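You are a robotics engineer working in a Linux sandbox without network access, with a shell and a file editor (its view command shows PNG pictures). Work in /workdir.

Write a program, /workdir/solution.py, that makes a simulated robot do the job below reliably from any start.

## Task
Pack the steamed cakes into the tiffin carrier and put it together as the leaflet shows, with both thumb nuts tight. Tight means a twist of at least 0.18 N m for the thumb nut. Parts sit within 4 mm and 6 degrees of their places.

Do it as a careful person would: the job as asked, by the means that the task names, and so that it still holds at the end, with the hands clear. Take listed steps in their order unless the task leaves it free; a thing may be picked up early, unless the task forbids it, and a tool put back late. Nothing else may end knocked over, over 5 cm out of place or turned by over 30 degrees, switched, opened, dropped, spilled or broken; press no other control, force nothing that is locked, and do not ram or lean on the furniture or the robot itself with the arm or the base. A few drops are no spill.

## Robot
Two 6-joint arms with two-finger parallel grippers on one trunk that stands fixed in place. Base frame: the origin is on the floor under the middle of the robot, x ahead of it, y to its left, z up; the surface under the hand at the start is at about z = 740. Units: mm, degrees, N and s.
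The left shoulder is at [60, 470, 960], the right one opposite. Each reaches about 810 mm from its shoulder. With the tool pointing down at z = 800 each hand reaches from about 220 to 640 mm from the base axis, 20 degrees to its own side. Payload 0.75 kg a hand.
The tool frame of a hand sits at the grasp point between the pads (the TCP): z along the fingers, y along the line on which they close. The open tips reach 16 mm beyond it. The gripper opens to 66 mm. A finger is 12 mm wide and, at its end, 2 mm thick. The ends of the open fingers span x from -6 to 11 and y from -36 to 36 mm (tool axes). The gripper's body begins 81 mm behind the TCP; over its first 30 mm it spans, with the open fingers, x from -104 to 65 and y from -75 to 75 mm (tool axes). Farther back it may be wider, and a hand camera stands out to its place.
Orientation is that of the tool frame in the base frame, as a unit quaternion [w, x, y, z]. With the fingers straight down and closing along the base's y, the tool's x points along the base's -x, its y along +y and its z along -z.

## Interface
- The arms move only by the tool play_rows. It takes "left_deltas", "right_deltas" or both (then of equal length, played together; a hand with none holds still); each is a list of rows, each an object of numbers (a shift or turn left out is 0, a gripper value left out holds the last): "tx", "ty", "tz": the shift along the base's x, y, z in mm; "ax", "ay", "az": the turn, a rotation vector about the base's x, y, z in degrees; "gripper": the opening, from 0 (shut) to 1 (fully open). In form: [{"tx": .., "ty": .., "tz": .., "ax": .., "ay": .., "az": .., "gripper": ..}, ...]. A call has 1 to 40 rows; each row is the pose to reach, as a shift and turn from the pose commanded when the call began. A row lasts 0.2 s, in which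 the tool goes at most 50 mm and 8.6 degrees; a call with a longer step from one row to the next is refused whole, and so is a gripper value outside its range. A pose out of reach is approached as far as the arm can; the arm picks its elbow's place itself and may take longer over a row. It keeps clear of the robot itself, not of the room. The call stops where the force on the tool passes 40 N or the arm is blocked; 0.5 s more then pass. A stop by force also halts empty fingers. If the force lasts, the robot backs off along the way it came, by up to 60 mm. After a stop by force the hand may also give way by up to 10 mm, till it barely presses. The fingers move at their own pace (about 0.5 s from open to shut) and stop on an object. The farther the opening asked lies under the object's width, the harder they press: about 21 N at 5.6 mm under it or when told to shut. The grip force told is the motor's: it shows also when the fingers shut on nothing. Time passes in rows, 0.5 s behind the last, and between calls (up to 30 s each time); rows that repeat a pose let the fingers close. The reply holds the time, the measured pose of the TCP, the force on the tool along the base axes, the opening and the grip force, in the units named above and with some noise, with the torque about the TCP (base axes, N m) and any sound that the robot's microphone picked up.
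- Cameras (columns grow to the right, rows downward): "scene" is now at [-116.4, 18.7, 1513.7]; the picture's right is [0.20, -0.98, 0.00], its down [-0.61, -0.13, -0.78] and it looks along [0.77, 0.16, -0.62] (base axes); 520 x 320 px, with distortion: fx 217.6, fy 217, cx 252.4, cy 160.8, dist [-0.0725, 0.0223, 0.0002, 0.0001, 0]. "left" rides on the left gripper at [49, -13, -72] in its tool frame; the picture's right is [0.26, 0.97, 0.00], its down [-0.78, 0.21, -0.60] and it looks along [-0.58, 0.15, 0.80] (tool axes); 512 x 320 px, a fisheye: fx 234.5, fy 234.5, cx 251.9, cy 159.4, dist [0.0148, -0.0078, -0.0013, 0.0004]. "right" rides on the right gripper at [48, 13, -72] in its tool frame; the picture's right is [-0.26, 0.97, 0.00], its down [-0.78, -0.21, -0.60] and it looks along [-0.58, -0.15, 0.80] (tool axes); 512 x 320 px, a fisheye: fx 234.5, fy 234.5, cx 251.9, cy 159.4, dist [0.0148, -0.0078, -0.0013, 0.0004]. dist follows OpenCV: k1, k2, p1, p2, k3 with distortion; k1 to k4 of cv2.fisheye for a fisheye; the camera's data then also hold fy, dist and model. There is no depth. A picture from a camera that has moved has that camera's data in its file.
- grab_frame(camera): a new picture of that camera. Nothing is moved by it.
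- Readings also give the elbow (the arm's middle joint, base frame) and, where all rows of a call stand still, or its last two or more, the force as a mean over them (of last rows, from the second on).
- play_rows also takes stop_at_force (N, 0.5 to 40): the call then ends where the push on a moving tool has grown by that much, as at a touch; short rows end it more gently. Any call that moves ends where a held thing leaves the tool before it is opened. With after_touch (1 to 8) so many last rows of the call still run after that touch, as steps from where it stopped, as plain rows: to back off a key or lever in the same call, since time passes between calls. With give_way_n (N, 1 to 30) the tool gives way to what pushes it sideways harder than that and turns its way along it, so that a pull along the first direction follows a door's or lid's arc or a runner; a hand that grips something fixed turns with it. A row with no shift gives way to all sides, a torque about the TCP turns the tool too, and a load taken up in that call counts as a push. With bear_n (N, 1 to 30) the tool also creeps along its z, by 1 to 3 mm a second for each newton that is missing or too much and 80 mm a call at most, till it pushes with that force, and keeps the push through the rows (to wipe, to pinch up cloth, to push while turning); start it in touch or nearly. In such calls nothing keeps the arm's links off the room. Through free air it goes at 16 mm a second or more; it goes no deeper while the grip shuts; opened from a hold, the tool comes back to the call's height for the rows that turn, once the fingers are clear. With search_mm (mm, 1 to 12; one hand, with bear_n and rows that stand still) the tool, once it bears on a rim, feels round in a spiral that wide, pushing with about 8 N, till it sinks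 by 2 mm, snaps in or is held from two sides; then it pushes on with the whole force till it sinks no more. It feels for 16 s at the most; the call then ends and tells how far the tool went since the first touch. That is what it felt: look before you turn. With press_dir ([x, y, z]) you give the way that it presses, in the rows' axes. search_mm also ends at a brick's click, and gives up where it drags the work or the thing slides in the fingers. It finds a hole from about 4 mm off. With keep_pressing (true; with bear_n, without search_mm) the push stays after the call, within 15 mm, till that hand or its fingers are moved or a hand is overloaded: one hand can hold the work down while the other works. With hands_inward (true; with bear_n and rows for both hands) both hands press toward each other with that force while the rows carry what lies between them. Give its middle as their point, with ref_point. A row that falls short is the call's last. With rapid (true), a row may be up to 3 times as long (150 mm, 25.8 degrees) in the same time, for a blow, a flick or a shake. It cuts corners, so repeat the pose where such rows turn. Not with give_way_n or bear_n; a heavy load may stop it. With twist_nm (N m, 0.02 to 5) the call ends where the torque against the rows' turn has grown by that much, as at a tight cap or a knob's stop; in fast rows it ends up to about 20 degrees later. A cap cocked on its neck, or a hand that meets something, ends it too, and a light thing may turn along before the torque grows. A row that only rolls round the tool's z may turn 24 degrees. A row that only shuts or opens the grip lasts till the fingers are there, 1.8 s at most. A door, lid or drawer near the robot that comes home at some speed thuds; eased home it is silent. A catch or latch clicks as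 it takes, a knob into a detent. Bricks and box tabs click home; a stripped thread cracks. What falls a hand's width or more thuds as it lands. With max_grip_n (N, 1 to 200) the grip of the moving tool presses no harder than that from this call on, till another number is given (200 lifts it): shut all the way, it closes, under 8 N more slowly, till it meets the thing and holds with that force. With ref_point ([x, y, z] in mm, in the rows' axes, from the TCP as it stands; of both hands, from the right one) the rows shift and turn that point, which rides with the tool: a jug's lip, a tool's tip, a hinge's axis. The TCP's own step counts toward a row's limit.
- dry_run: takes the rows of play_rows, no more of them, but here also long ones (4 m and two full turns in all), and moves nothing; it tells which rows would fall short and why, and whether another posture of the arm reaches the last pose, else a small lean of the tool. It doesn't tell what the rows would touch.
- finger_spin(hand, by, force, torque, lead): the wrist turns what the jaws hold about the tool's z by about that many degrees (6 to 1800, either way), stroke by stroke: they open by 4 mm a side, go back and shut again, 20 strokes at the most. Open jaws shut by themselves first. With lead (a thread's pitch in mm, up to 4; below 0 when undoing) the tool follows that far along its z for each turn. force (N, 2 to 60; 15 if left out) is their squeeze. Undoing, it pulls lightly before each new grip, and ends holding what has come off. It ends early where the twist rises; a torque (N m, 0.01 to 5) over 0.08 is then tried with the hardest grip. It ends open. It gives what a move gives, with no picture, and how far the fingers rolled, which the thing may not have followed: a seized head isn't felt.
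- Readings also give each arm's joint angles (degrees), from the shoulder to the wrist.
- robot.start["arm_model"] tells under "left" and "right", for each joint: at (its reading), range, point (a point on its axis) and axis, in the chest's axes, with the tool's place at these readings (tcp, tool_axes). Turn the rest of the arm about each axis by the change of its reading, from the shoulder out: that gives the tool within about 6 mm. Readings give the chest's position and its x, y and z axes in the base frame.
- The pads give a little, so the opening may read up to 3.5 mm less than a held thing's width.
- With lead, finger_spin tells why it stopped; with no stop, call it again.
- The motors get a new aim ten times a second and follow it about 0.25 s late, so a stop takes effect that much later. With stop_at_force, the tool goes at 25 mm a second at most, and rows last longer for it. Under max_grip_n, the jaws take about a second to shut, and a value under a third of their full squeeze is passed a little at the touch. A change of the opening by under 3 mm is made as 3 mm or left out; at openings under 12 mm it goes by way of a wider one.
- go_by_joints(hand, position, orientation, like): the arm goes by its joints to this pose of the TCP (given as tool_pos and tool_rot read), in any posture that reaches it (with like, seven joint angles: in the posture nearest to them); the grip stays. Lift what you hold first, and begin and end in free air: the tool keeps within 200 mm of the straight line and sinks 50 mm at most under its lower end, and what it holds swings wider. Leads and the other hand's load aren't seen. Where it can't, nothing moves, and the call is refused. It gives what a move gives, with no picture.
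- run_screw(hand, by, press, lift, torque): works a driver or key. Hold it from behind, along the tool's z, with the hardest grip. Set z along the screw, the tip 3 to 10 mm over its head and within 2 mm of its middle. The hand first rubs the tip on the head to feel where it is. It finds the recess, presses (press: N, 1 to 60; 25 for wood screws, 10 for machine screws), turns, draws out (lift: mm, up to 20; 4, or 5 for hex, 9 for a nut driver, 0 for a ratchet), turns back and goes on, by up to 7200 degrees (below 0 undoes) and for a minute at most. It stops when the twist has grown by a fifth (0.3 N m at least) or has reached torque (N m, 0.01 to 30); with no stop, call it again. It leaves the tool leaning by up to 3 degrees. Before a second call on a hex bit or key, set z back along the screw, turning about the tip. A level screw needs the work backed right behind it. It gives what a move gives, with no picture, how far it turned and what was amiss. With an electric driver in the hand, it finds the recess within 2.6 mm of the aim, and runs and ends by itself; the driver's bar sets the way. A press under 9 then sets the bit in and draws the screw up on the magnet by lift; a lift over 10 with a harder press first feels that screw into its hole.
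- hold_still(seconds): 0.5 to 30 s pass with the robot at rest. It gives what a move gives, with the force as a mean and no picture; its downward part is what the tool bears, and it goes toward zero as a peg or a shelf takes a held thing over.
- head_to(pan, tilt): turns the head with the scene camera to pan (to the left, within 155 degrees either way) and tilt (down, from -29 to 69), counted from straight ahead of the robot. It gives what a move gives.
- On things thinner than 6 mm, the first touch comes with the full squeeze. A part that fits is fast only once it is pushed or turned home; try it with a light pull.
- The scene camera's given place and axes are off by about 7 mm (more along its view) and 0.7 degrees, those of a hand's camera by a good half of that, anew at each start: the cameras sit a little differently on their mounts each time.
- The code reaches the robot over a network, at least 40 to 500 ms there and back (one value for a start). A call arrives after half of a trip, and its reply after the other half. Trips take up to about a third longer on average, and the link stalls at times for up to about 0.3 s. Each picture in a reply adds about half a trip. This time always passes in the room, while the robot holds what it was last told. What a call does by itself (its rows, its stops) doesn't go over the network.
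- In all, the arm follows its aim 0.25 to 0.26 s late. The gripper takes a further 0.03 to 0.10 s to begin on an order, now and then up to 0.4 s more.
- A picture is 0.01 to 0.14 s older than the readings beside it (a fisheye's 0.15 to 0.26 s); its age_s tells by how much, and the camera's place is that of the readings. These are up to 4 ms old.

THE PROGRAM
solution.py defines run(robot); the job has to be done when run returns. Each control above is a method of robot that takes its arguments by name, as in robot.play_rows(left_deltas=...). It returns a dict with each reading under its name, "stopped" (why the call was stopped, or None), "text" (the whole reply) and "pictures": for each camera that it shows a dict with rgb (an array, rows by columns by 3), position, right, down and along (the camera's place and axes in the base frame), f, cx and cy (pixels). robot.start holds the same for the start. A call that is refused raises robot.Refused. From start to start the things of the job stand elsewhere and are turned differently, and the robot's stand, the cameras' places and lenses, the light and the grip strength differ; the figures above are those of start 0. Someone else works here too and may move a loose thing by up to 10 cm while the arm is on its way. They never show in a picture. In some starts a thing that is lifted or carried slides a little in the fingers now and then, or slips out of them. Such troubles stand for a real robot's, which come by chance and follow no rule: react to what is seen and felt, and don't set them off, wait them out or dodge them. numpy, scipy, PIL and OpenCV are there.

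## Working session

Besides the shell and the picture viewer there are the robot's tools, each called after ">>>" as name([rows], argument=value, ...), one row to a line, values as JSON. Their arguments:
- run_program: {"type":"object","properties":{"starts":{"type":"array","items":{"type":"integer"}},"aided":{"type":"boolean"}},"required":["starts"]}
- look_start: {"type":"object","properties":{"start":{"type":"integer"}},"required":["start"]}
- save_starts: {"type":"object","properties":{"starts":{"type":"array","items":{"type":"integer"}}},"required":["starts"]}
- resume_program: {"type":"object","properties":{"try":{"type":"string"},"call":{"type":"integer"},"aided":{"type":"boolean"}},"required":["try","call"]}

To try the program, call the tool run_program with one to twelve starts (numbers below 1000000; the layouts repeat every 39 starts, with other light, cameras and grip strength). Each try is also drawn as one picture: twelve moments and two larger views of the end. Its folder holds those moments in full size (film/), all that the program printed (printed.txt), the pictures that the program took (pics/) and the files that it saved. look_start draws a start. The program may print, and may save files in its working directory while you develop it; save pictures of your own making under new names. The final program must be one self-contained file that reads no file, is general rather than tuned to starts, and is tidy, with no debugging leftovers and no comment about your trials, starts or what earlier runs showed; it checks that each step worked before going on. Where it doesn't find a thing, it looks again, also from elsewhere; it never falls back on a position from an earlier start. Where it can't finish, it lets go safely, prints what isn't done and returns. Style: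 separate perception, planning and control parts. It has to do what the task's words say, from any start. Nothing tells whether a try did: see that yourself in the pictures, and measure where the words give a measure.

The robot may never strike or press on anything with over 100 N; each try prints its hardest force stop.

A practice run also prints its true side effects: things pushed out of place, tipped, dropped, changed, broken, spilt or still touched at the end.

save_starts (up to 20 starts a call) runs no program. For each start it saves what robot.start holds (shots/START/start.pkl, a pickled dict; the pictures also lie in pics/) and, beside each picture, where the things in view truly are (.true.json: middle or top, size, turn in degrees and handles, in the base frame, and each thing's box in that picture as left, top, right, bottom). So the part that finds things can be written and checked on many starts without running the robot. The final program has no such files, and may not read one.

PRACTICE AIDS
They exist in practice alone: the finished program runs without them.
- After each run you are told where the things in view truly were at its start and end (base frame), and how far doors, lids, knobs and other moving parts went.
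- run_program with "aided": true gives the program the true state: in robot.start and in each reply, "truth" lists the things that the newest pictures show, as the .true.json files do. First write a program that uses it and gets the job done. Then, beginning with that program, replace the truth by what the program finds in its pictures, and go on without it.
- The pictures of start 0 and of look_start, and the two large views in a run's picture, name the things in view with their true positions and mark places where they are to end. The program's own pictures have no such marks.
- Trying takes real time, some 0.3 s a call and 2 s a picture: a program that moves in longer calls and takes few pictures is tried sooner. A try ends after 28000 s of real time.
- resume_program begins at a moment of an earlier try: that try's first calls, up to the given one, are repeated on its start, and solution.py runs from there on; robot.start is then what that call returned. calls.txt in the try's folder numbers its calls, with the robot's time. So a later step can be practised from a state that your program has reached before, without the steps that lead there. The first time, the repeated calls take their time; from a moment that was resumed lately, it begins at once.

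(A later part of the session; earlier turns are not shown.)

```bash
cd /workdir; cat src/g_plan.py
```

```text
# ======================================================================================
# Planning: grasps, free space, ways, and where to put things down
# ======================================================================================

DOWN = np.diag([-1.0, 1.0, -1.0])
BACK_OFF = pose((0, 0, -45))        # from a grasp to where the hand takes its last look
LIFT = 30.0
NUT_GRASP_HEIGHT = 22.5
STROKE = 90.0                       # the open fingers would meet the handle in a longer one
MOST_LEAN = 56.0

Grip = namedtuple("Grip", "opening release least most force")
GRIPS = {"pan": Grip(30, 20, 1, 9, 200), "cover": Grip(46, 34, 15, 24, 200), "handle": Grip(42, 30, 11, 20, 200),
         "nut": Grip(46, 33, 21, 28, 200), "cake": Grip(60, 48, 29, 44, 4)}
Seat = namedtuple("Seat", "parent local")
Transfer = namedtuple("Transfer", "cost arm grasp opening goal seat")


def tool_turn(yaw, lean=0.0):
    """The tool pointing down with its camera side at yaw + 180; a lean swings its body to that side."""
    return about(2, yaw) @ about(1, -np.asarray(lean)) @ DOWN


def spun(count):
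    """That many poses, turned evenly about z."""
    return pose(rotation=about(2, np.arange(count) * 360 / count))


def grasp_table(family):
    """Tool poses in a thing's own frame, and what each costs when the thing is to be fitted with it.

    Parts with lugs are best held so that the camera sees the holes.
    """
    def at(height, yaw, lean, depth=8, side=3):
        return pose(height * UP, tool_turn(yaw, lean)) @ pose((-side, 0, -depth))

    if family == "pan":
        table = [(pose(PAN_WALL * heading(s * angle) + 42 * UP, tool_turn(s * (angle + 90), lean)),
                  ((angle - 38) / 20) ** 2 + ((lean + 33) / 11) ** 2 + 16 * (s < 0) if angle < 80 and -50 < lean < 0 else np.inf)
                 for s in SIDES for angle in (38, 55, 72, 90, 115, 142) for lean in (-54, -42, -30, -15, 0, 25)]
    elif family == "cover":
        table = [(at(15.5, yaw, lean), ((yaw - 90) / 35) ** 2 + ((lean + 15) / 25) ** 2)
                 for yaw in range(0, 180, 15) for lean in (-36, -24, -12, 0, 15, 30)]
    elif family == "handle":
        table = [(at(51, 0, lean), ((lean + 30) / 15) ** 2) for lean in (-42, -32, -22, -10, 0, 15, 30)]
    elif family == "nut":
        table = [(at(9.5, 0, lean, 12, 2 * (lean != 0)), np.inf if lean else 0) for lean in range(-135, 136, 9)]
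    else:
        table = [(at(23, 0, lean), ((lean + 8) / 30) ** 2 if abs(lean) < 45 else np.inf) for lean in range(-132, 133, 11)]
    return tuple(np.array(column) for column in zip(*table))


GRASPS = {family: grasp_table(family) for family in GRIPS}


def steady_pose(thing):
    """The thing's pose; for a round one, without the turn about its own axis that no picture shows."""
    return pose(thing.place, swing(UP, thing.pose[:3, 2])) if thing.small else thing.pose


def entry_height(thing, seat):
    """How far over its seat a thing meets the tips of the rods, or a cake the rim of its pan."""
    if thing.family == "cake":
        return PAN_HEIGHT - PLATE
    return ROD_TOP - seat.local[2, 3] - (PAN_HEIGHT - PLATE) * (thing.family == "pan")


def hover_height(thing, seat):
    """How far over its seat a thing is clear of the carrier."""
    return entry_height(thing, seat) + (PAN_HEIGHT + 10 if thing.family == "pan" else 18)


@functools.lru_cache(maxsize=None)
def hand_points(name, gap):
    """Points on a hand in its tool frame, and how much room each needs besides."""
    fingers = gripper_solids(gap)
    near, far = skin_of(fingers, 4), skin_of(fingers, 9)
    side = -13 if name == "left" else 13
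    body = skin_of([box((-25, 25), (-75, 75), (-111, -81), "robot"), box((-104, -25), (-25, 25), (-150, -100), "robot"),
                    box((25, 65), (side - 20, side + 20), (-111, -60), "robot")], 11)
    points = np.vstack([near[near[:, 2] > -14], far[far[:, 2] <= -14]])
    return np.vstack([points, body]), np.r_[np.zeros(len(points)), np.full(len(body), 4.0)]


@functools.lru_cache(maxsize=None)
def coarse_skin(kind):
    return skin_of(SOLIDS[kind], 7)


class Space:
    """The free space over the table, leaving out one thing and what rides on it."""

    ENOUGH, LIMB = 24.0, 42.0

    def __init__(self, scene, ignored=None):
        self.to_board = inverse(scene.board.pose)
        others = [thing for thing in scene.things[2:] if not thing.rides_on(ignored)]
        self.points = np.vstack([apply(thing.pose, SKINS[thing.kind]) for thing in others] + [np.zeros((1, 3))])
        self.tree = cKDTree(self.points, balanced_tree=False, compact_nodes=False)

    def distance(self, points, within, floor=True):
        """From each point to the nearest thing, the leaflet behind the board, or the floor under it."""
        x, y, z = np.moveaxis(apply(self.to_board, points), -1, 0)
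        result = np.minimum(self.tree.query(points, distance_upper_bound=within)[0], within)
        result = np.minimum(result, np.maximum.reduce([195 - y, np.abs(x) - 340, z - 260]))
        beside = np.maximum(np.abs(x) - BOARD_HALF[0], np.abs(y) - BOARD_HALF[1])
        return np.minimum(result, 1.6 * (z + np.clip(beside - 3, 0, BOARD_Z - TABLE_Z))) if floor else result

    def room(self, arm, poses, gap, load=None):
        """The least clearance of the arm, and of the thing it holds, at each of these tool poses."""
        points, needs = hand_points(arm.name, round(gap))
        if load is not None:
            extra = apply(load.local, coarse_skin(load.kind))
            points, needs = np.vstack([points, extra]), np.r_[needs, np.zeros(len(extra))]
        _, elbow, wrist, tcp = arm.chain.links(arm.chain.joints(poses))
        limb = np.concatenate([np.linspace(elbow, wrist, 9), np.linspace(wrist, (wrist + 1.5 * tcp) / 2.5, 6)[:4]])
        return np.minimum((self.distance(apply(poses, points), self.ENOUGH + 4) - needs).min(-1),
                          self.distance(limb, self.ENOUGH + self.LIMB).min(0) - self.LIMB).clip(None, self.ENOUGH)


def crowding(room):
    """What it costs to work with so little clearance."""
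    return 36 / room - 36 / Space.ENOUGH if room > 2 else 60 - 10 * room if room > -3 else np.inf


def strain(arm, poses):
    """What each tool pose costs for being near the ends of the joints' ranges; inf beyond them."""
    joints = arm.joints_for(poses)
    slack = arm.chain.slack(joints)
    lean = 180 - tilt_of(poses)
    cost = 3 * (np.maximum(1 - slack / 20, 0) ** 2).sum(-1) + (joints[..., 3] / 70) ** 2 + (lean / 40) ** 4 + np.maximum(lean - 46, 0) / 2
    return np.where((slack.min(-1) < 0) | (lean > MOST_LEAN), np.inf, cost)


def approach_strain(arm, poses):
    return np.maximum.reduce([strain(arm, p) for p in (poses, poses @ BACK_OFF, raised(poses, LIFT))])


def column_strain(arm, poses, height):
    return np.maximum(strain(arm, poses), strain(arm, raised(poses, height)))


def onward_costs(arm, thing, spots, seat):
    """What it would cost at least to fit the thing from each of these poses, if nothing stood in the way."""
    (grasps, costs), spins = GRASPS[thing.family], spun(12 if thing.small else 2)
    if seat is not None:
        costs = costs + column_strain(arm, seat.parent.pose @ seat.local @ spins @ grasps[:, None], hover_height(thing, seat)).min(1)
    usable = np.isfinite(costs)
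    return (approach_strain(arm, spots[:, None, None] @ (spins[:, None] @ grasps[usable])) + costs[usable]).min((1, 2), initial=np.inf)


def travel(arm, poses):
    """A small cost for the time that it takes to get to each pose."""
    return np.abs((arm.joints_for(poses) - arm.linkage.joints) * [2, 2, 2, 1, 1, 1]).max(-1) / 200


def cheapest(bounds, extra, patience=150):
    """The least sum of a bound and its extra cost, and its index; extras are worked out only as needed."""
    best = np.inf, None
    for count, flat in enumerate(np.argsort(bounds, axis=None)[:10 * patience]):
        index = np.unravel_index(flat, bounds.shape)
        if bounds[index] >= best[0] or count > patience and best[1] is not None:
            break
        cost = bounds[index] + extra(*index)
        if cost < best[0]:
            best = cost, index
    return best


def easing(length):
    """The shares of a move done after each row, for one that would take so many rows at full speed."""
    count = int(length) + (3 if length > 1 else 1)
    speeds = np.minimum(np.minimum(np.arange(count), np.arange(count)[::-1]) + 0.6, 1.3) if count > 4 else np.ones(count)
    return np.cumsum(speeds) / speeds.sum()


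def glide(a, b, pace=1.0):
    """The poses of a straight move, one a row."""
    step = step_between(a, b)
    return np.array([moved(a, share * step) for share in easing(max(norm(step[:3]) / 36, norm(step[3:]) / 6.5) / pace)])


def step_sizes(poses):
    """The shift and the turn from each pose to the next."""
    cosine = ((poses[1:, :3, :3] * poses[:-1, :3, :3]).sum((1, 2)) - 1) / 2
    return norm(np.diff(poses[:, :3, 3], axis=0), axis=1), np.degrees(np.arccos(np.clip(cosine, -1, 1)))


def detour(chain, ends, height, swerve):
    """Joint angles along a way between two poses: up to a height, over and down, swerving most at its middle."""
    def leg(end):
        rise = max(height - end[2, 3], 0)
        shares = np.linspace(0, 1, int(np.ceil((rise + norm(swerve)) / 15)) + 1)[:, None]
        return chain.joints(shifted(end, shares * rise * UP + 0.4 * shares ** 3 * swerve))

    up, down = map(leg, ends)
    middle = (up[-1] + down[-1]) / 2
    bump = wrap(chain.joints(shifted(chain.tool(middle), 0.6 * swerve)) - middle) if norm(swerve) else np.zeros(6)
    count = int(((np.abs(up[-1] - down[-1]) + 3 * np.abs(bump)) / [2, 2, 3, 5, 5, 8]).max()) + 2
    over = np.linspace(up[-1], down[-1], count) + np.outer(np.sin(np.linspace(0, np.pi, count)), bump)
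    joints = np.vstack([up[:-1], over, down[-2::-1]])
    return joints.clip(np.minimum(chain.LOW, joints[[0, -1]].min(0)), np.maximum(chain.HIGH, joints[[0, -1]].max(0)))


def clear_way(scene, arm, target, gap):
    """The poses, one a row, of the lowest way to the target that keeps clear of everything; None if there is none."""
    space, chain, ends = Space(scene, arm.held), arm.chain, np.array([arm.pose, target])
    heights = np.arange(np.clip(ends[:, 2, 3].min(), 1000 if scene.missing else 0, 1100), 1110, 30)
    swerves = np.array([(0, 0, 0), (-70, 0, 0), (-140, 0, 0), (-70, 0, 70), (-210, 0, 0), (-100, 100, 0), (-100, -100, 0)])
    best = -np.inf, None, None
    for swerve, height in itertools.product(swerves, heights):
        joints = detour(chain, ends, height, swerve)
        poses = chain.tool(joints)
        room, (shifts, turns) = space.room(arm, poses, gap, arm.held), step_sizes(poses)
        gone = np.r_[0, np.cumsum(shifts + turns)]
        wanted = np.minimum(np.minimum(room[0] + 0.08 * gone, room[-1] + 0.08 * (gone[-1] - gone)), 22) - 3
        spare = (room - wanted).min()
        if spare > best[0] + 0.5:
            speeds = np.clip(1.5 * np.minimum(room[1:], room[:-1]), 12, 36)
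            best = spare, joints, np.r_[0, np.cumsum(np.maximum(shifts / speeds, turns / 6.5) + 1e-6)]
        if spare >= 0 or best[0] > -5 and height == heights[-1]:
            break
    spare, joints, rows = best
    if spare < -12:
        return None
    return chain.tool(np.column_stack([np.interp(rows[-1] * easing(rows[-1]), rows, angles) for angles in joints.T]))


class Mover:
    """Weighs the ways in which one arm can take one thing, where it is or from another pose, and set it down."""

    def __init__(self, space, arm, thing, rng, origin=None):
        self.space, self.arm, self.thing, self.grip = space, arm, thing, GRIPS[thing.family]
        self.spins = spun(24 if thing.small else 2)
        self.holding = arm.held is thing and origin is None
        self.opening = self.grip.release + 4 if thing.place[2] > BOARD_Z + 10 and origin is None else self.grip.opening
        if self.holding:
            self.grasps = self.takes = inverse(thing.local)[None]
            self.fit_costs = self.take_costs = np.zeros(1)
            if thing.family in ("nut", "cake") and 180 - tilt_of(self.grasps[0]) > (4 if thing.family == "nut" else 52):
                self.fit_costs = np.full(1, np.inf)
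        else:
            self.grasps, self.fit_costs = GRASPS[thing.family]
            self.take_costs, self.takes = self.weigh_takes(steady_pose(thing) if origin is None else origin, rng)

    def weigh_takes(self, origin, rng):
        """For each grasp the cost of taking the thing, and the grasp as it is best turned.

        The handle and a pan may also be taken askew, since they swing into line as the fingers shut.
        A pan has to swing up, so the fingers point into it.
        """
        slants = {"handle": [0, -10, 10, -20, 20], "pan": [0, 12, 24]}.get(self.thing.family, [0])
        outward = np.where((self.grasps[:, :2, 1] * self.grasps[:, :2, 3]).sum(1) < 0, -1, 1)
        takes = self.spins[:, None] @ self.grasps[:, None, None] @ pose(rotation=about(0, np.outer(outward, slants)))[:, None]
        takes = takes.reshape(len(takes), -1, 4, 4)
        poses = origin @ takes
        slanting = (poses[..., 2, 1] / {"pan": 0.05, "handle": 0.13}.get(self.thing.family, 0.3)) ** 2
        bounds = approach_strain(self.arm, poses) + travel(self.arm, poses) + slanting
        bounds += rng.uniform(0, self.thing.failures, bounds.shape)

        def extra(at):
            return crowding(self.space.room(self.arm, np.array([at, at @ pose((0, 0, -22)), at @ BACK_OFF, raised(at, LIFT)]),
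                                            self.opening).min())

        found = [cheapest(row, lambda k: extra(options[k]), 8) for row, options in zip(bounds, poses)]
        return np.array([cost for cost, _ in found]), np.array([row[index or 0] for row, (_, index) in zip(takes, found)])

    def column_crowding(self, at, height):
        heights = np.linspace(0, height ** 0.5, 3 + int(height / 40)) ** 2
        return crowding(self.space.room(self.arm, raised(at, heights), self.grip.release).min())

    def seat_goals(self, seat):
        """The poses in which the thing sits right, and the tool's for each grasp and each of those."""
        goals = seat.parent.pose @ seat.local @ spun(36 if self.thing.small else 2)
        return goals, goals @ self.grasps[:, None]

    def fit(self, seat):
        """The best transfer straight to the seat."""
        goals, poses = self.seat_goals(seat)
        height = hover_height(self.thing, seat)
        bounds = (self.take_costs + self.fit_costs)[:, None] + column_strain(self.arm, poses, height)
        bounds += travel(self.arm, poses) * self.holding
        cost, index = cheapest(bounds, lambda g, k: self.column_crowding(poses[g, k], height), 300)
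        return Transfer(cost, self.arm, self.takes[index[0]], self.opening, goals[index[1]], seat) if index else None

    def resting_poses(self):
        """Poses on a flat floor to let the thing go in, with their costs: a tipped thing may be left to rock or lie."""
        tips = {0: 0.0}
        if self.thing.small and (tilt_of(self.thing.pose) > 38 or self.holding):
            lying = 80 if self.thing.family == "cake" else 90
            tips.update({s * tip: cost for s in SIDES for tip, cost in ((9, 1.5), (18, 5), (lying, 30))})
        poses = pose(rotation=about(1, np.array(list(tips))))
        points = apply(poses, SKINS[self.thing.kind])
        return shifted(poses, -points.mean(1) * [1, 1, 0] - points.min(1) * UP), np.array(list(tips.values()))

    def park(self, spots, spot_costs):
        """The best transfer to one of these upright poses on the board, and that pose's index."""
        rests, rest_costs = self.resting_poses()
        usable = np.flatnonzero(np.isfinite(self.take_costs))
        goals = (spots[:, None, None] @ (self.spins[::2 if self.thing.small else 1, None] @ rests)).reshape(-1, 4, 4)
        costs = (spot_costs[:, None, None] + np.zeros((len(goals) // len(spots) // len(rests), 1)) + rest_costs).ravel()
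        poses = goals @ self.grasps[usable, None]
        bounds = self.take_costs[usable, None] + costs + column_strain(self.arm, poses, 2 * LIFT)
        bounds += travel(self.arm, poses) * self.holding
        cost, index = cheapest(bounds, lambda g, k: self.column_crowding(poses[g, k], 2 * LIFT))
        if index is None:
            return None, None
        transfer = Transfer(cost, self.arm, self.takes[usable[index[0]]], self.opening, goals[index[1]], None)
        return transfer, index[1] * len(spots) // len(goals)


def free_spots(scene, space, thing, keep_out):
    """Upright poses on the board in which the thing would stand free, and a cost for near neighbours."""
    grid = np.array(list(itertools.product(np.arange(-410, 411, 10.0), np.arange(-150, 151, 10.0), [0])))
    places = apply(scene.board.pose, grid)
    taken = cKDTree(np.vstack([space.points[::3, :2], keep_out]))
    body = {"pan": 64, "cover": 64, "handle": 11, "cake": 22, "nut": 13}[thing.family]
    places = places[(taken.query(places[:, :2])[0] > body + 7) & (scene.inset(places) > min(body + 12, 50))]
    spots = pose(places[:, None], about(2, np.arange(0, 180, 180 if thing.small else 15))).reshape(-1, 4, 4)
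    room = taken.query(spots[:, :2, 3])[0] - body
    if not thing.small:
        ends = apply(spots, [(s * x, 0, 0) for s in SIDES for x in (26, 52, 78)])
        room = np.minimum(room, taken.query(ends[..., :2])[0].min(1) - 14)
        room = np.where(scene.inset(ends).min(1) > (5 if thing.family == "handle" else -30), room, 0)
    return spots[room > 7], 60 / room[room > 7]


def spot_marks(spots):
    """Points that lie the farther apart the more the upright poses differ."""
    return np.c_[spots[:, :2, 3], 25 * heading(2 * yaw_of(spots))]


class Planner:
    """Decides on the next transfer, on where the frame is to stand, and on where to look from."""

    def __init__(self, scene):
        self.scene, self.arms, self.fitter = scene, scene.rig.arms, scene.rig.left
        self.rng = np.random.default_rng(0)

    def transfer(self, thing, seat=None, keep_out=np.zeros((0, 2))):
        """The next transfer that gets a thing to its seat, by way of a spot on the board if need be.

        Without a seat, it gets the thing away from the keep_out points.
        """
        space = Space(self.scene, thing)
        holder = next((arm for arm in self.arms if arm.held is thing), None)
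        movers = [Mover(space, arm, thing, self.rng) for arm in self.arms if holder in (None, arm)]
        direct = movers[0].fit(seat) if seat and movers[0].arm is self.fitter else None
        if direct and holder and thing.askew:
            direct = direct._replace(cost=direct.cost + 100)
        if direct and direct.cost < (30 if holder else 14):
            return direct
        movers = [mover for mover in movers if np.isfinite(mover.take_costs).any()]
        spots, costs = free_spots(self.scene, space, thing, keep_out)
        costs = costs + norm(spots[:, :3, 3] - thing.place, axis=1) / 250 + 3
        for rest in thing.rests:
            costs += 8 * (norm(spot_marks(spots) - spot_marks(rest[None]), axis=1) < 25)
        for count in (30, 150) if len(spots) else ():
            options = [self.stopover(mover, spots[near], costs[near], seat)
                       for mover in movers for near in [self.shortlist(spots, costs, mover.arm, count)]]
            if any(options):
                return min(filter(None, options + [direct]), key=lambda option: option.cost)
        return direct

    def shortlist(self, spots, costs, arm, count):
        """The indices of some good spots, well apart, in reach of this arm and of the one that fits things."""
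        for user in (arm, self.fitter):
            reach = norm(spots[:, :2, 3] - user.chain.shoulder[:2], axis=1)
            costs = costs + (np.maximum(reach - 540, 0) / 50) ** 2 + (np.maximum(330 - reach, 0) / 50) ** 2
        marks, chosen = spot_marks(spots), []
        while len(chosen) < count and np.isfinite(costs).any():
            chosen.append(costs.argmin())
            costs = np.where(norm(marks - marks[chosen[-1]], axis=1) < 22, np.inf, costs)
        return chosen

    def stopover(self, mover, spots, costs, seat):
        """The best transfer to one of the spots, counting what it costs to go on from there."""
        detoured = 25 + np.abs(norm(spots[:, :2, 3] - self.fitter.chain.shoulder[:2], axis=1) - 450) / 10
        onward, checked = np.minimum(onward_costs(self.fitter, mover.thing, spots, seat), detoured), set()
        while True:
            option, k = mover.park(spots, costs + onward)
            if option is None or k in checked or len(checked) == 12:
                return option
            checked.add(k)
            fitter = Mover(mover.space, self.fitter, mover.thing, self.rng, spots[k])
            cost = getattr(fitter.fit(seat), "cost", np.inf) if seat else min(fitter.take_costs + fitter.fit_costs)
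            onward[k] = np.clip(cost - 5, onward[k], detoured[k])

    def site(self, fixed):
        """Where the frame should stand for the fitting arm to turn both nuts.

        Gives that pose, the things in the way there (none of the fixed ones), and the ground it passes over.
        """
        frame, shoulder = self.scene.frame, self.fitter.chain.shoulder
        steps = np.array(list(itertools.product(np.arange(-195, 61, 15), np.arange(-60, 391, 15), (0, -15, 15, -30, 30))))
        sites = pose(frame.place + steps * [1, 1, 0], about(2, yaw_of(frame.pose) + steps[:, 2]))
        reach = norm(apply(sites, [(s * SPAN, 0, 0) for s in SIDES])[..., :2] - shoulder[:2], axis=2)
        corners = apply(sites, list(itertools.product((-94, 94), (-67, 67), [0])))
        bounds = (np.maximum(reach.max(1) - 525, 0) / 10) ** 2 + (np.maximum(380 - reach.min(1), 0) / 20) ** 2
        bounds += (np.minimum(self.scene.inset(corners).min(1), 0) / 8) ** 2 + (np.minimum(sites[:, 1, 3] - 250, 0) / 40) ** 2
        bounds += 2 * steps.any(1) + norm(steps[:, :2], axis=1) / 120 + (steps[:, 2] / 15) ** 2
        loose = [thing for thing in self.scene.things[2:] if not thing.rides_on(frame)]
        trees = [cKDTree(apply(thing.pose, coarse_skin(thing.kind))[:, :2]) for thing in loose]
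        sole = np.array(list(itertools.product(np.linspace(-94, 94, 17), np.linspace(-67, 67, 13), [0])))

        def passage(k):
            ground = apply(glide(frame.pose, sites[k]), sole).reshape(-1, 3)
            fresh = ground[(np.abs(apply(inverse(frame.pose), ground)[:, :2]) > [97, 70]).any(1), :2]
            return ground[:, :2], [tree.query(fresh, distance_upper_bound=40)[0].min(initial=40) for tree in trees]

        def extra(k):
            return sum((np.inf if thing in fixed else 3 if thing.small else 5) if gap < 12 else 15 / gap - 15 / 40
                       for thing, gap in zip(loose, passage(k)[1]))

        _, index = cheapest(bounds, extra, 600)
        ground, gaps = passage(index)
        return sites[index], [thing for thing, gap in zip(loose, gaps) if gap < 12], ground

    def haul_grasp(self, pan, site):
        """The grasp of the pan on the frame with which the frame is best slid to the site, or None."""
        arm, space = self.fitter, Space(self.scene, pan)
        mover = Mover(space, arm, pan, self.rng)
        beside = Space(self.scene, self.scene.frame)
        poses = np.array([moved(self.scene.frame.pose, share * step_between(self.scene.frame.pose, site))
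                          for share in np.linspace(0, 1, 6)]) @ pan.local @ mover.takes[:, None]
        bounds = mover.take_costs + column_strain(arm, poses, 40).max(1) + mover.fit_costs.clip(0, 3)
        _, index = cheapest(bounds, lambda g: crowding(beside.room(arm, poses[g], GRIPS["pan"].release).min())
                            + mover.column_crowding(pan.pose @ mover.takes[g], 60))
        return None if index is None else mover.takes[index]

    def viewpoint(self, point, height, arms=None, whim=0.0):
        """An arm, and a pose at least that high from which its camera has the point in view."""
        space, best = Space(self.scene), (np.inf, None, None)
        turns = tool_turn(np.arange(0, 360, 20)[:, None, None], np.array([-25, -10, 5, 20])[:, None])
        sights = turns[..., :3, 2] * np.cos(np.radians([8, 22]))[:, None] - turns[..., :3, 0] * np.sin(np.radians([8, 22]))[:, None]
        for arm in arms or self.arms:
            mounts = turns @ arm.told_mount[:3, 3]
            distance = (height + mounts[..., 2] - point[2]) / -sights[..., 2]
            poses = pose(point - distance[..., None] * sights - mounts, turns)
            bounds = strain(arm, poses) + 2 * travel(arm, poses) + distance / 60 + self.rng.uniform(0, whim, distance.shape)
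            cost, index = cheapest(bounds, lambda *k: 3 * crowding(space.room(arm, poses[k][None], arm.gap)[0]), 30)
            if cost < best[0]:
                best = cost, arm, poses[index]
        return best[1:]

    def stroke_middle(self, nut, seat, near=None):
        """The tool's pose halfway through a stroke on a nut, with the fingers abreast of the handle.

        Of the two, it is the one nearer to a given pose, or else the one that shows the carrier if the wrist allows.
        """
        place = apply(seat.parent.pose, [*nut.local[:2, 3], seat.local[2, 3]])
        facing, averted = pose(place + NUT_GRASP_HEIGHT * UP, tool_turn(bearing(seat.parent.place - place) + np.array([0, 180])))
        if near is not None:
            return facing if near[:3, 0] @ facing[:3, 0] > 0 else averted
        return facing if abs(self.fitter.joints_for(facing)[5]) + STROKE / 2 < Chain.HIGH[5] - 10 else averted

    def rest_pose(self, arm):
        return pose(arm.chain.shoulder + [270, 0, 70], tool_turn(0))
```

```bash
cd /workdir; cat src/h_control.py
```

```text
# ======================================================================================
# Control
# ======================================================================================

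class Trouble(Exception):
    """A step did not work out, and may be tried again."""


class Hopeless(Exception):
    """A step cannot be done: a thing is not to be found, or time is up."""


def row(step):
    return dict(zip(("tx", "ty", "tz", "ax", "ay", "az"), map(float, step)))


class Arm:
    """One arm: its estimated true pose, and moves that make up for the sag and friction of its joints."""

    SOFTNESS = np.array([0.0, 0.174, 0.16, 0.96, 0.96, 0.0])    # how far each joint sags for the lever of the arm's weight
    FRICTION = np.array([0.25, 0.0, 0.12, 0.13, 0.15, 0.22])    # how far it trails its aim
    DRAG = np.array([0.0, 0.58, 0.42, 0.0, 0.0, 0.0])           # how much more, as a share of its sag
    DRIFT = np.array([0.8, 0.8, 0.8, 0.15, 0.15, 0.15])         # what the joints' errors do not explain
    FULL_GAP = 66.0

    def __init__(self, rig, name):
        self.rig, self.name, belief, start = rig, name, rig.belief, rig.robot.start
        self.chain = Chain(np.add(start["chest position"], start["arm_model"][name]["point"][1]))
        usual = pose(self.chain.shoulder * [1, 0.4, 0] + [350, 0, 850], DOWN)
        errors = np.linalg.solve(self.chain.jacobian(self.chain.joints(usual)), np.diag([4, 4, 3, 3, 3, 3]))
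        self.linkage = belief.add(Linkage(self.chain), errors)
        self.hand = belief.add(Node(np.eye(4), self.linkage), self.DRIFT)
        self.gap, self.held = self.FULL_GAP, None
        self.update(start)
        self.aim = self.linkage.joints      # where the joints would rest without friction
        self.told_mount = inverse(self.linkage.read) @ camera_pose(start["pictures"][name])
        self.camera = belief.add(Node(self.told_mount, self.hand), [3, 3, 3.5, 0.2, 0.2, 0.2])

    @property
    def pose(self):
        return self.hand.pose

    def update(self, reply):
        joints = np.delete(reply[self.name + "_joint angles"], 2)
        w, *xyz = reply[self.name + "_tool_rot"]
        if self.linkage.joints is not None:
            share = np.exp(-norm((joints - self.linkage.joints) / [40, 40, 60, 80, 80, 200]))
            self.rig.belief.relax(self.hand, np.eye(4), self.DRIFT, share)
        self.linkage.joints = joints
        self.linkage.read = pose(reply[self.name + "_tool_pos"], Rotation.from_quat([*xyz, w]).as_matrix())
        self.gap = reply[self.name + "_finger_gap"]

    def joints_for(self, poses):
        """The joint readings at which the tool truly has these poses."""
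        return self.chain.joints(np.asarray(poses) @ inverse(self.hand.local)) - self.linkage.local

    def sag(self, joints):
        """How far the arm's weight bends each joint."""
        _, elbow, wrist, tcp = self.chain.links(joints[..., None, :] + np.vstack([np.zeros(6), 0.1 * np.eye(6)]))
        height = (0.27 * elbow + 0.67 * wrist + 0.06 * tcp)[..., 2]
        return self.SOFTNESS * (height[..., :1] - height[..., 1:]) / 0.1

    def command(self, joints):
        """The pose to be commanded for the joints to rest at these readings."""
        return self.chain.tool(joints - self.sag(joints))

    def play(self, rows, **options):
        stopped = self.rig.call("play_rows", **{self.name + "_deltas": rows}, **options)["stopped"]
        if stopped:
            self.aim = self.linkage.joints
        return stopped

    def follow(self, poses, gap=None, free=True):
        """Goes through the poses, one a row, pushing each joint a little ahead the way it moves.

        After a move through free air, the next one makes up for a part of what this one fell short.
        """
        joints = np.vstack([self.linkage.joints, self.joints_for(poses)])
        friction = self.FRICTION + self.DRAG * np.abs(self.sag(joints))
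        push = np.tile(self.aim - joints[0], (len(joints), 1))
        for k in range(1, len(joints)):
            push[k] = np.clip(push[k - 1] + 8 * (joints[k] - joints[k - 1]), -friction[k], friction[k])
        aims = np.vstack([joints + push, joints[-1] + push[-1], joints[-1]])
        shifts, turns = step_sizes(self.command(aims))
        parts = (np.maximum(shifts / 48, turns / 8.3) + 1).astype(int)
        aims = np.vstack([aims[0]] + [np.linspace(a, b, count + 1)[1:] for a, b, count in zip(aims, aims[1:], parts)])
        commands = self.command(aims)
        origin, rows = commands[0], []
        for index in range(1, len(aims)):
            step = step_between(origin, commands[index])
            rows.append(row(step) if gap is None else {**row(step), "gripper": gap / self.FULL_GAP})
            if len(rows) == 40 or norm(step[3:]) > 160 or index == len(aims) - 1:
                stopped = self.play(rows)
                if stopped:
                    raise Trouble(f"the {self.name} arm was stopped: {stopped}")
                self.aim, origin, rows = aims[index], commands[index], []
        self.aim = self.aim + 0.4 * free * (self.linkage.joints - self.aim)

    def move(self, target, pace=1.0, free=True):
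        """Goes straight to a nearby pose."""
        self.follow(glide(self.pose, target, pace), free=free)

    def miss(self, target):
        """How far the tool is from a pose, in mm, with the height counting less and a degree as 1.5 mm."""
        return norm(step_between(self.pose, target) * [1, 1, 0.3, 0.7, 0.7, 1.5])

    def settle(self, target, within, tries=2):
        """Goes to a nearby pose, and corrects what is amiss until it is that near."""
        for _ in range(tries):
            if self.miss(target) > within:
                self.move(target, 0.4)

    def roll(self, angle, step=23, **options):
        """Turns the last joint alone, clockwise for a tool that points down; tells why it stopped early, if it did."""
        count = int(abs(angle) // step) + 1
        turns = np.outer(np.arange(1, count + 1) * angle / count, self.command(self.aim)[:3, 2])
        self.aim = self.aim + angle * self.chain.sign * np.eye(6)[5]
        return self.play([row(np.r_[0, 0, 0, vector]) for vector in turns], **options)

    def grip(self, gap, force=200):
        self.play([{"gripper": gap / self.FULL_GAP}] * 2, max_grip_n=force)


class Rig:
    """The robot, with the belief about its arms kept up to date."""

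    def __init__(self, robot):
        self.robot, self.belief, self.time = robot, Belief(), 0.0
        self.left, self.right = self.arms = Arm(self, "left"), Arm(self, "right")
        self.troubles = Trouble, robot.Refused

    def other(self, arm):
        return self.right if arm is self.left else self.left

    def call(self, control, **arguments):
        reply = getattr(self.robot, control)(**arguments)
        self.time = reply["time_s"]
        for arm in self.arms:
            arm.update(reply)
        return reply

    def picture(self, name):
        return self.robot.grab_frame(camera=name)["pictures"][name]
```

```bash
cd /workdir; sed -n 1,300p src/i_skills.py
```

```text
class Hands:
    """The skills: looking for things, taking them, setting them down, and turning the nuts."""

    def __init__(self, rig, scene, planner):
        self.rig, self.scene, self.planner, self.belief = rig, scene, planner, rig.belief

    def go(self, arm, target, gap=None):
        """Takes a clear way to a pose, after the other arm has made room."""
        other = self.rig.other(arm)
        if abs(other.pose[1, 3] - target[1, 3]) < 330 or abs(other.pose[1, 3]) < 330 and other.pose[2, 3] < 970:
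            self.rest(other)
        self.travel(arm, target, gap)

    def travel(self, arm, target, gap=None):
        if arm.held is not None and self.scene.on_rods(arm.held):
            self.withdraw(arm, BOARD_Z + ROD_TOP + 12 - arm.held.place[2])
        way = clear_way(self.scene, arm, target, max(gap or 0, arm.gap))
        if way is None:
            raise Trouble(f"there is no clear way for the {arm.name} arm")
        arm.follow(way, gap)

    def rest(self, arm):
        if arm.miss(self.planner.rest_pose(arm)) > 40:
            self.travel(arm, self.planner.rest_pose(arm))

    def view(self, point, *focus, height=985, arms=None, whim=0.0):
        """Looks at a point from above; tells whether the things in focus showed."""
        arm, at = self.planner.viewpoint(point, height, arms, whim)
        if arm is None:
            return False
        self.go(arm, at)
        return self.scene.look(arm, *focus)

    def survey(self):
        """Looks the board over with both hands."""
        for arm, places in zip(self.rig.arms, ((-70, -310), (130, 340))):
            for x in places:
                self.view(apply(self.scene.board.pose, (x, 0, 0)), height=1000, arms=[arm])

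    def search(self, thing):
        """Looks from more and more places until the thing is found, first where it last was."""
        grid = itertools.product((-450, -300, -150, 0, 150, 300, 450), (-110, 100), [0])
        points, last = apply(self.scene.board.pose, list(grid)), thing.place
        if last.any():
            below = np.r_[last[:2], BOARD_Z]
            points = [last if last[2] < BOARD_Z + ROD_TOP else below, below, *sorted(points, key=lambda point: norm(point - last))]
        for whim, arms in ((1, [arm for arm in self.rig.arms if arm.held is None]), (5, self.rig.arms)):
            for point in points:
                if not thing.found:
                    self.view(point, whim=whim, arms=arms)
        if not thing.found:
            raise Hopeless(f"a {thing.kind} is nowhere to be seen")

    def take(self, arm, thing, grasp, opening):
        """Grips a thing with the tool at that pose in its frame; tells False if it was not as planned for."""
        grip, planned = GRIPS[thing.family], steady_pose(thing) @ grasp
        self.go(arm, planned @ BACK_OFF, opening)
        self.belief.loosen(thing, thing.spread(1.5, yaw=1) if thing.parent is None else thing.spread(0.3))
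        if not self.scene.inspect(arm, thing):
            self.scene.forget(thing)
            raise Trouble(f"the {thing.kind} is not where it was")
        target = steady_pose(thing) @ grasp
        change = step_between(planned, target)
        if norm(change[:3]) > 14 or norm(change[3:]) > 9:
            return False
        arm.follow(np.concatenate([glide(arm.pose, target @ pose((0, 0, -30)), 0.5),
                                   glide(target @ pose((0, 0, -30)), target, 0.4)]))
        arm.settle(target, 1.8)
        arm.grip(0, grip.force)
        if not grip.least < arm.gap < grip.most:
            arm.grip(opening)
            arm.move(arm.pose @ BACK_OFF, 0.5)
            raise Trouble(f"the fingers missed the {thing.kind}")
        thing.askew = thing.family == "nut" and tilt_of(thing.pose) > 5
        if thing.small:
            thing.local = pose(thing.local[:3, 3], thing.local @ inverse(thing.pose) @ target @ inverse(self.unspun(grasp)))
        else:
            slant = np.degrees(np.arctan(grasp[2, 1] / grasp[2, 2]))
            thing.local = thing.local @ grasp @ pose(rotation=about(0, slant)) @ inverse(grasp)
        self.belief.attach(thing, arm.hand)
        self.belief.loosen(thing, thing.spread(1.2, 1.2, 2, 2))
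        arm.held = thing
        return True

    @staticmethod
    def unspun(grasp):
        """The same grasp of a round thing, in a frame whose y runs along the closing of the fingers."""
        return pose(rotation=about(2, 90 - bearing(grasp[:3, 1]))) @ grasp

    def pick(self, transfer, thing):
        arm = transfer.arm
        if self.take(arm, thing, transfer.grasp, transfer.opening):
            arm.move(raised(arm.pose, LIFT), 0.5)
            self.check_hold(arm)

    def check_hold(self, arm, *others):
        """Makes sure by feel and by eye that the thing is still in the fingers, and finds how it sits there."""
        thing = arm.held
        if arm.gap < GRIPS[thing.family].least:
            raise Trouble(f"the {thing.kind} slipped out")
        self.belief.loosen(thing, thing.spread(0.2, 0.2, 0.3, 0.3))
        self.scene.look(arm, *others, thing)
        for other in others:
            if self.scene.belied(other):
                self.scene.forget(other)
                raise Trouble(f"the {other.kind} is not where it was")

    def aim(self, arm, goal, height):
        """The tool pose that puts the held thing that high over a goal."""
        return raised(goal, height) @ inverse(arm.held.local)

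    def release(self, arm, parent=None):
        thing, at = arm.held, arm.pose
        self.belief.attach(thing, parent)
        arm.held = None
        arm.grip(GRIPS[thing.family].release)
        arm.settle(at, 3.5, tries=1)

    def withdraw(self, arm, height):
        arm.move(raised(arm.pose, height), 0.5)

    def set_down(self, transfer, thing):
        """Parks the held thing on the board."""
        arm, goal = transfer.arm, transfer.goal
        self.go(arm, self.aim(arm, goal, LIFT))
        self.check_hold(arm)
        if not np.isfinite(strain(arm, self.aim(arm, goal, 0))) or arm.miss(self.aim(arm, goal, LIFT)) > 25:
            return
        arm.move(self.aim(arm, goal, 5), 0.4)
        arm.move(self.aim(arm, goal, 0.5), 0.15, free=False)
        self.release(arm)
        lying = tilt_of(goal) > 45
        at = thing.pose if lying else flat_pose(*thing.place[:2], BOARD_Z, yaw_of(thing.pose))
        self.belief.put(thing, at, thing.spread(4, 2, 10) if lying else thing.spread(3, yaw=2))
        if not lying:
            thing.rests.append(pose(thing.place) if thing.small else at)
        self.withdraw(arm, 45)
        if not self.scene.inspect(arm, thing):
            self.scene.forget(thing)

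    def fit(self, transfer, thing):
        """Brings the held thing to its seat and lets go."""
        arm, seat = transfer.arm, transfer.seat
        local = inverse(seat.parent.pose) @ transfer.goal
        entry, hover = entry_height(thing, seat), hover_height(thing, seat)

        def aim(height):
            return self.aim(arm, seat.parent.pose @ local, height)

        def look_at(height):
            self.check_hold(arm, self.scene.frame)
            return arm.miss(aim(height)) < 20 and np.isfinite(strain(arm, aim(height)))

        self.go(arm, aim(hover))
        if not look_at(hover):
            return
        if thing.family == "cake":
            arm.move(aim(entry + 6), 0.5)
            if not look_at(entry + 6):
                return
            arm.move(aim(12), 0.4)
            look_at(12)
            arm.settle(aim(12), 1.5)
            arm.move(aim(1), 0.15, free=False)
        else:
            arm.follow(np.concatenate([glide(arm.pose, aim(hover - 5), 0.5), glide(aim(hover - 5), aim(entry + 7), 0.4)]))
            self.thread(arm, aim, entry, look_at)
        self.release(arm, seat.parent)
        if thing.family == "nut":
            self.belief.put(thing, raised(local, entry - 6), thing.spread(0.2, 2), seat.parent)
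        else:
            self.belief.put(thing, local, thing.spread(2, 1.5, 4) if thing.small else thing.spread(1.2, 2.5, 2, 0.7), seat.parent)
        self.withdraw(arm, 40)

    def thread(self, arm, aim, entry, look_at):
        """Lowers the held thing down the rods. It may catch on their tips and at the ends of their threads."""
        thing, height, catches = arm.held, entry + 7, 0
        holes = [(side * SPAN * (not thing.small), 0, 0) for side in SIDES]
        stages = [entry - 5.5] if thing.small else [entry - 9, max(entry - (ROD_TOP - THREAD_END) - 9, -1), -1]
        allowed, afresh = 3 if thing.small else 4.5, True

        def lag():
            """How far the higher hole is over its goal; a catch may have swung a large part in the fingers."""
            self.belief.loosen(thing, carry_matrix(thing.local[:3, 3])[:, 3:] * [0.7, 2, 0.5] * (not thing.small))
            look_at(goal)
            return (apply(thing.pose, holes) - apply(aim(goal) @ thing.local, holes))[:, 2].max()

        while stages:
            goal, wobble = stages[0], np.r_[self.planner.rng.normal(0, 0.25 * np.clip(catches - 1, 0, 4), 2), 0]
            if afresh:
                if not look_at(height):
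                    raise Trouble(f"the {thing.kind} shifted in the fingers")
                arm.settle(shifted(aim(height - 2), wobble), 0.9)
            arm.move(shifted(aim(goal), wobble), 0.12 if height - goal < 30 else 0.25, free=False)
            behind = lag()
            if behind > allowed and not thing.small:
                self.jiggle(arm, aim(goal), 2.5 + 0.5 * catches)
                behind = lag()
            afresh = behind > allowed
            catches += afresh
            if catches > (8 if thing.small else 3):
                thing.askew = True
                raise Trouble(f"the {thing.kind} does not go down the rods")
            height = goal + afresh * (behind + 8)
            if afresh:
                self.withdraw(arm, aim(height)[2, 3] - arm.pose[2, 3])
            else:
                stages = [stage for stage in stages if stage < goal]

    def jiggle(self, arm, at, size):
        """Moves the tool to and fro about a pose, across the carrier and along it, so that a caught part slips in."""
        wave = size * np.array([0, 0.5, 1, 1, 0.5, 0, -0.5, -1, -1, -0.5, 0])
        along, across = self.scene.frame.pose[:3, :2].T
        arm.follow(shifted(at, np.vstack([np.outer(wave, across), np.outer(wave, along)])), free=False)

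    def haul(self, pan, site):
        """Slides the frame to a site by the pan that sits on it."""
        arm, frame = self.rig.left, self.scene.frame
        grasp = self.planner.haul_grasp(pan, site)
        if grasp is None:
            raise Trouble("the frame is out of reach")
        local = pan.local
        if not self.take(arm, pan, grasp, GRIPS["pan"].opening):
            return
        try:
            for _ in range(6):
                step = step_between(frame.pose, site)
                length = max(norm(step[:3]) / 80, norm(step[3:]) / 20)
                if length < 0.1:
                    break
                self.slide(arm, local, moved(frame.pose, step / max(length, 1)))
            arm.move(self.aim(arm, frame.pose @ local, 0), 0.15, free=False)
        finally:
            self.release(arm, frame)
            self.belief.put(pan, local, pan.spread(1.2, 1, 1.5, 0.7), frame)
            self.withdraw(arm, 40)
        self.scene.look(arm, frame, pan)

    def slide(self, arm, local, goal):
        """One stretch of a haul, with the pan held just over its place on the frame."""
        frame = self.scene.frame
        way = raised(glide(frame.pose, goal, 0.3), 2.5) @ local @ inverse(arm.held.local)
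        self.belief.attach(frame, arm.hand)
        try:
            arm.follow(way, free=False)
        finally:
            self.belief.put(frame, flat_pose(*frame.place[:2], BOARD_Z, yaw_of(frame.pose)), frame.spread(3, yaw=3))
        self.check_hold(arm, frame)

    def recover(self):
        """After a trouble: notes what has left the fingers, and opens those again."""
        for arm in self.rig.arms:
            thing = arm.held
            if thing is not None:
                arm.grip(0, GRIPS[thing.family].force)
                if arm.gap < GRIPS[thing.family].least:
                    arm.held = None
                    self.scene.forget(thing)
                    arm.grip(GRIPS[thing.family].release)

    def leave(self, arm):
        """Sets down whatever the hand still holds, and takes it out of the way."""
        for _ in range(3):
            with contextlib.suppress(*self.rig.troubles):
                self.recover()
                transfer = arm.held and self.planner.transfer(arm.held)
                if transfer:
                    self.set_down(transfer, arm.held)
                if arm.held is None:
                    self.rest(arm)
                    return


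class Nutting:
    """Turning a thumb nut that sits on its rod. The hand stays in one place, so that the carrier does too."""

    SNUG, TIGHT = 0.12, 0.18    # N m
    SQUEEZE = 28

    def __init__(self, hands, nut, seat):
        self.hands, self.scene, self.belief, self.arm = hands, hands.scene, hands.belief, hands.rig.left
        self.nut, self.seat, self.grip = nut, seat, GRIPS["nut"]

    def __enter__(self):
        self.hands.go(self.arm, raised(self.hands.planner.stroke_middle(self.nut, self.seat), 35), self.grip.opening)
        self.watch()
        if self.scene.belied(self.nut):
            self.scene.forget(self.nut)
            raise Trouble("the nut is not on its rod")
        self.arm.move(self.middle, 0.4)
        self.centre(1.0)
        self.arm.grip(self.grip.release)
        return self

    def __exit__(self, *trouble):
        self.arm.settle(self.middle, 5, tries=1)
        self.hands.withdraw(self.arm, 45)
```

```bash
cd /workdir; sed -n 300,560p src/i_skills.py
```

```text
    @property
    def middle(self):
        return self.hands.planner.stroke_middle(self.nut, self.seat, self.arm.pose)

    @property
    def height(self):
        return self.nut.local[2, 3] - self.seat.local[2, 3]

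    def watch(self, turned=0.0):
        """Finds the carrier and the nut again; the carrier may have turned along by so much."""
        frame, nut = self.scene.frame, self.nut
        self.belief.loosen(self.arm.hand, [0.5, 0.5, 0, 0, 0, 1])
        self.belief.loosen(frame, frame.spread(1.5, yaw=1))
        self.belief.loosen(frame, carry_matrix(frame.place - nut.place)[:, 5:] * turned / 5)
        self.belief.put(nut, raised(self.seat.local, np.clip(self.height, 0, 10)), nut.spread(0.7, 1.2), frame)
        self.scene.look(self.arm, frame, nut)
        if self.scene.belied(frame):
            raise Trouble("the carrier is not where it was")

    def centre(self, within, turned=0.0):
        self.watch(turned)
        if norm(step_between(self.arm.pose, self.middle)[:3] * [1, 1, 0.7]) > within:
            self.arm.settle(self.middle, 1.2)

    def stroke(self, angle, step, twist):
        """Turns back, grips the nut, turns it and lets go.

        Tells how far the hand turned, whether the twist stopped it, and whether it was pushed aside.
        """
        arm = self.arm
        arm.roll((arm.joints_for(self.middle)[5] - arm.aim[5]) * arm.chain.sign[5] - angle / 2)
        arm.grip(0, self.SQUEEZE)
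        gripped, start = self.grip.least < arm.gap < self.grip.most, arm.pose
        stopped = arm.roll(angle, step, twist_nm=twist) if gripped else None
        arm.grip(self.grip.release)
        if not gripped:
            raise Trouble("the fingers missed the nut")
        change = step_between(start, arm.pose)
        return norm(change[3:]), "torque" in (stopped or ""), norm(change[:2]) > 3.5

    def run_down(self):
        """Quick strokes until the nut bears on the handle; tells whether it did so from the start."""
        for count in range(1, 61):
            turned, stopped, aside = self.stroke(STROKE, 23, self.SNUG)
            stopped = stopped and turned < STROKE - 12
            if stopped or aside or count % 5 == 0:
                self.centre(3)
                if self.height < (4.5 if stopped else 2 if aside else -np.inf):
                    return count == 1
        raise Trouble("the nut does not run down")

    def tighten(self):
        """Slow strokes until the twist has stopped two; where the fingers slip before that, less is asked."""
        margin = 0.12
        for _ in range(5):
            stops = 0
            for _ in range(7):
                turned, stopped, _ = self.stroke(50, 2.5, self.TIGHT + margin)
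                self.centre(2.5, turned)
                stops += stopped
                if stops == 2:
                    return
            if self.run_down():
                margin /= 1.6
        raise Trouble("the nut does not get tight")


# ======================================================================================
# The job
# ======================================================================================

def is_seated(thing, seat):
    """Whether a cake stands in its ring, a nut is on its rod, or both holes of a larger part are down on the rods."""
    local = inverse(seat.parent.pose @ seat.local) @ thing.pose
    if thing.small:
        return norm(local[:3, 3] * [1, 1, thing.family == "cake" or 0.25]) < 3.5 and tilt_of(local) < 5.5
    offsets = np.abs(apply(local, [(side * SPAN, 0, 0) for side in SIDES])) - (SPAN, 0, 0)
    return (np.abs(offsets) < (6, 6, 3.5)).all() and tilt_of(local) < 5.5


class Job:
    """The steps of the leaflet, each checked before the next."""

    TIME_LIMIT = 4000

    def __init__(self, robot):
        self.rig = Rig(robot)
        self.scene = Scene(self.rig)
        self.planner = Planner(self.scene)
        self.hands = Hands(self.rig, self.scene, self.planner)
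        self.fitted = []

    def steps(self):
        """What is to be done, in words and as a function."""
        frame, scene = self.scene.frame, self.scene
        yield "find the things", self.find_things
        for pan, cake in zip(PANS, CAKES):
            yield f"put the {pan} on the frame", functools.partial(self.install, pan, Seat(frame, pose(LEVELS[pan] * UP)))
            tray = next(thing for thing in scene.stock if thing.kind == pan)
            if pan == PANS[0]:
                yield "bring the frame within reach", functools.partial(self.bring_near, tray)
            for side in SIDES:
                seat = Seat(tray, pose((side * SEAT, 0, PLATE)))
                yield f"put a {cake} in the {pan}", functools.partial(self.install, cake, seat)
        for kind in ("cover", "handle"):
            yield f"put the {kind} on", functools.partial(self.install, kind, Seat(frame, pose(LEVELS[kind] * UP)))
        seats = [Seat(frame, pose((side * SPAN, 0, LEVELS["nut"]))) for side in SIDES]
        for seat in seats:
            yield "screw a thumb nut on", functools.partial(self.install, "nut", seat)
        yield "tighten the thumb nuts", functools.partial(self.tighten, seats)

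    def find_things(self):
        start = self.rig.robot.start
        picture = start["pictures"]["scene"]
        for pan in (10, 30, -10, 0):
            if self.scene.find_board(picture):
                break
            self.rig.call("head_to", pan=pan, tilt=45)
            picture = self.rig.picture("scene")
        else:
            raise Trouble("the work board is nowhere to be seen")
        for arm in self.rig.arms:
            self.scene.find_mount(arm, start["pictures"][arm.name])
        for arm in self.rig.arms:
            self.scene.look(arm, picture=start["pictures"][arm.name])
        self.hands.survey()
        self.find_missing()
        frame = self.scene.frame
        if not self.hands.view(frame.place, frame, arms=[self.rig.left]):
            self.scene.forget(frame)

    def find_missing(self):
        for thing in self.scene.missing:
            self.hands.search(thing)

    def persist(self, attempt, tries):
        """Repeats an attempt until it tells that the step is done."""
        last = "too many tries"
        for _ in range(tries):
            if self.rig.time > self.TIME_LIMIT:
                raise Hopeless("time is up")
            try:
                self.find_missing()
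                if attempt():
                    return
            except self.rig.troubles as trouble:
                if str(trouble) != last:
                    print(f"Trying again: {trouble}.")
                last = str(trouble)
                self.hands.recover()
        raise Trouble(last)

    def advance(self, thing, seat=None, keep_out=np.zeros((0, 2))):
        """Picks the thing up, or puts it down if it is in hand."""
        try:
            transfer = self.planner.transfer(thing, seat, keep_out)
            if transfer is None:
                self.hands.view(thing.place, thing, whim=5)
                raise Trouble(f"no hand can move the {thing.kind}")
            if transfer.arm.held is None:
                self.hands.pick(transfer, thing)
            elif transfer.seat is None:
                self.hands.set_down(transfer, thing)
            else:
                self.hands.fit(transfer, thing)
        except Trouble:
            thing.failures += 1
            raise

    def install(self, kind, seat):
        """Gets a thing of that kind into a seat: the one in hand, or else the one nearest to the fitting arm."""
        def attempt():
            thing = min((thing for thing in self.scene.stock if thing.kind == kind and thing not in self.fitted),
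                        key=lambda thing: (thing.parent is None, norm(thing.place - apply(seat.parent.pose, seat.local[:3, 3])) > 40,
                                           norm(thing.place - self.rig.left.chain.shoulder)))
            if thing.parent is None and is_seated(thing, seat):
                self.rig.belief.attach(thing, seat.parent)
            elif thing.parent is not seat.parent:
                self.advance(thing, seat)
                return False
            elif kind != "nut":
                self.check_seat(thing, seat)
            if kind == "nut":
                with Nutting(self.hands, thing, seat) as nutting:
                    nutting.run_down()
            self.fitted.append(thing)
            return True

        self.persist(attempt, 30)

    def check_seat(self, thing, seat):
        frame, arm = self.scene.frame, self.rig.left
        self.scene.look(arm, frame, thing)
        if not self.scene.shows(thing):
            self.hands.view(thing.place, frame, thing, arms=[arm])
        shown = self.scene.shows(thing)
        if shown and is_seated(thing, seat):
            return
        if shown and not thing.small:
            self.rig.belief.attach(thing, None)
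        else:
            self.scene.forget(thing)
        raise Trouble(f"the {thing.kind} does not sit right")

    def tighten(self, seats):
        """Tightens the nuts by turns, since each changes the load on the other."""
        def attempt(nut, seat):
            with Nutting(self.hands, nut, seat) as nutting:
                nutting.tighten()
            return True

        for k in (1, 0, 1):
            self.persist(functools.partial(attempt, self.fitted[k - 2], seats[k]), 4)

    def bring_near(self, pan):
        """Slides the frame to where the wrist can turn upright over both rods, clearing the way first."""
        fixed = []

        def attempt():
            held = [arm.held for arm in self.rig.arms if arm.held]
            if not held:
                self.site, self.blockers, self.ground = self.planner.site(fixed)
            if norm(step_between(self.scene.frame.pose, self.site)) < 1:
                return True
            for thing in held or self.blockers:
                if not held and self.planner.transfer(thing, keep_out=self.ground) is None:
                    fixed.append(thing)
                else:
                    self.advance(thing, keep_out=self.ground)
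                return False
            self.hands.haul(pan, self.site)
            fixed.clear()
            return False

        self.persist(attempt, 24)

    def finish(self):
        for arm in self.rig.arms:
            self.hands.leave(arm)


def run(robot):
    job = Job(robot)
    steps = list(job.steps())
    for index, (words, step) in enumerate(steps):
        try:
            step()
        except (Hopeless, *job.rig.troubles) as trouble:
            print(f"Stopped: {trouble}. Not done: " + "; ".join(words for words, _ in steps[index:]) + ".")
            break
    else:
        print("The carrier is packed and put together, and both thumb nuts are tight.")
    job.finish()
```

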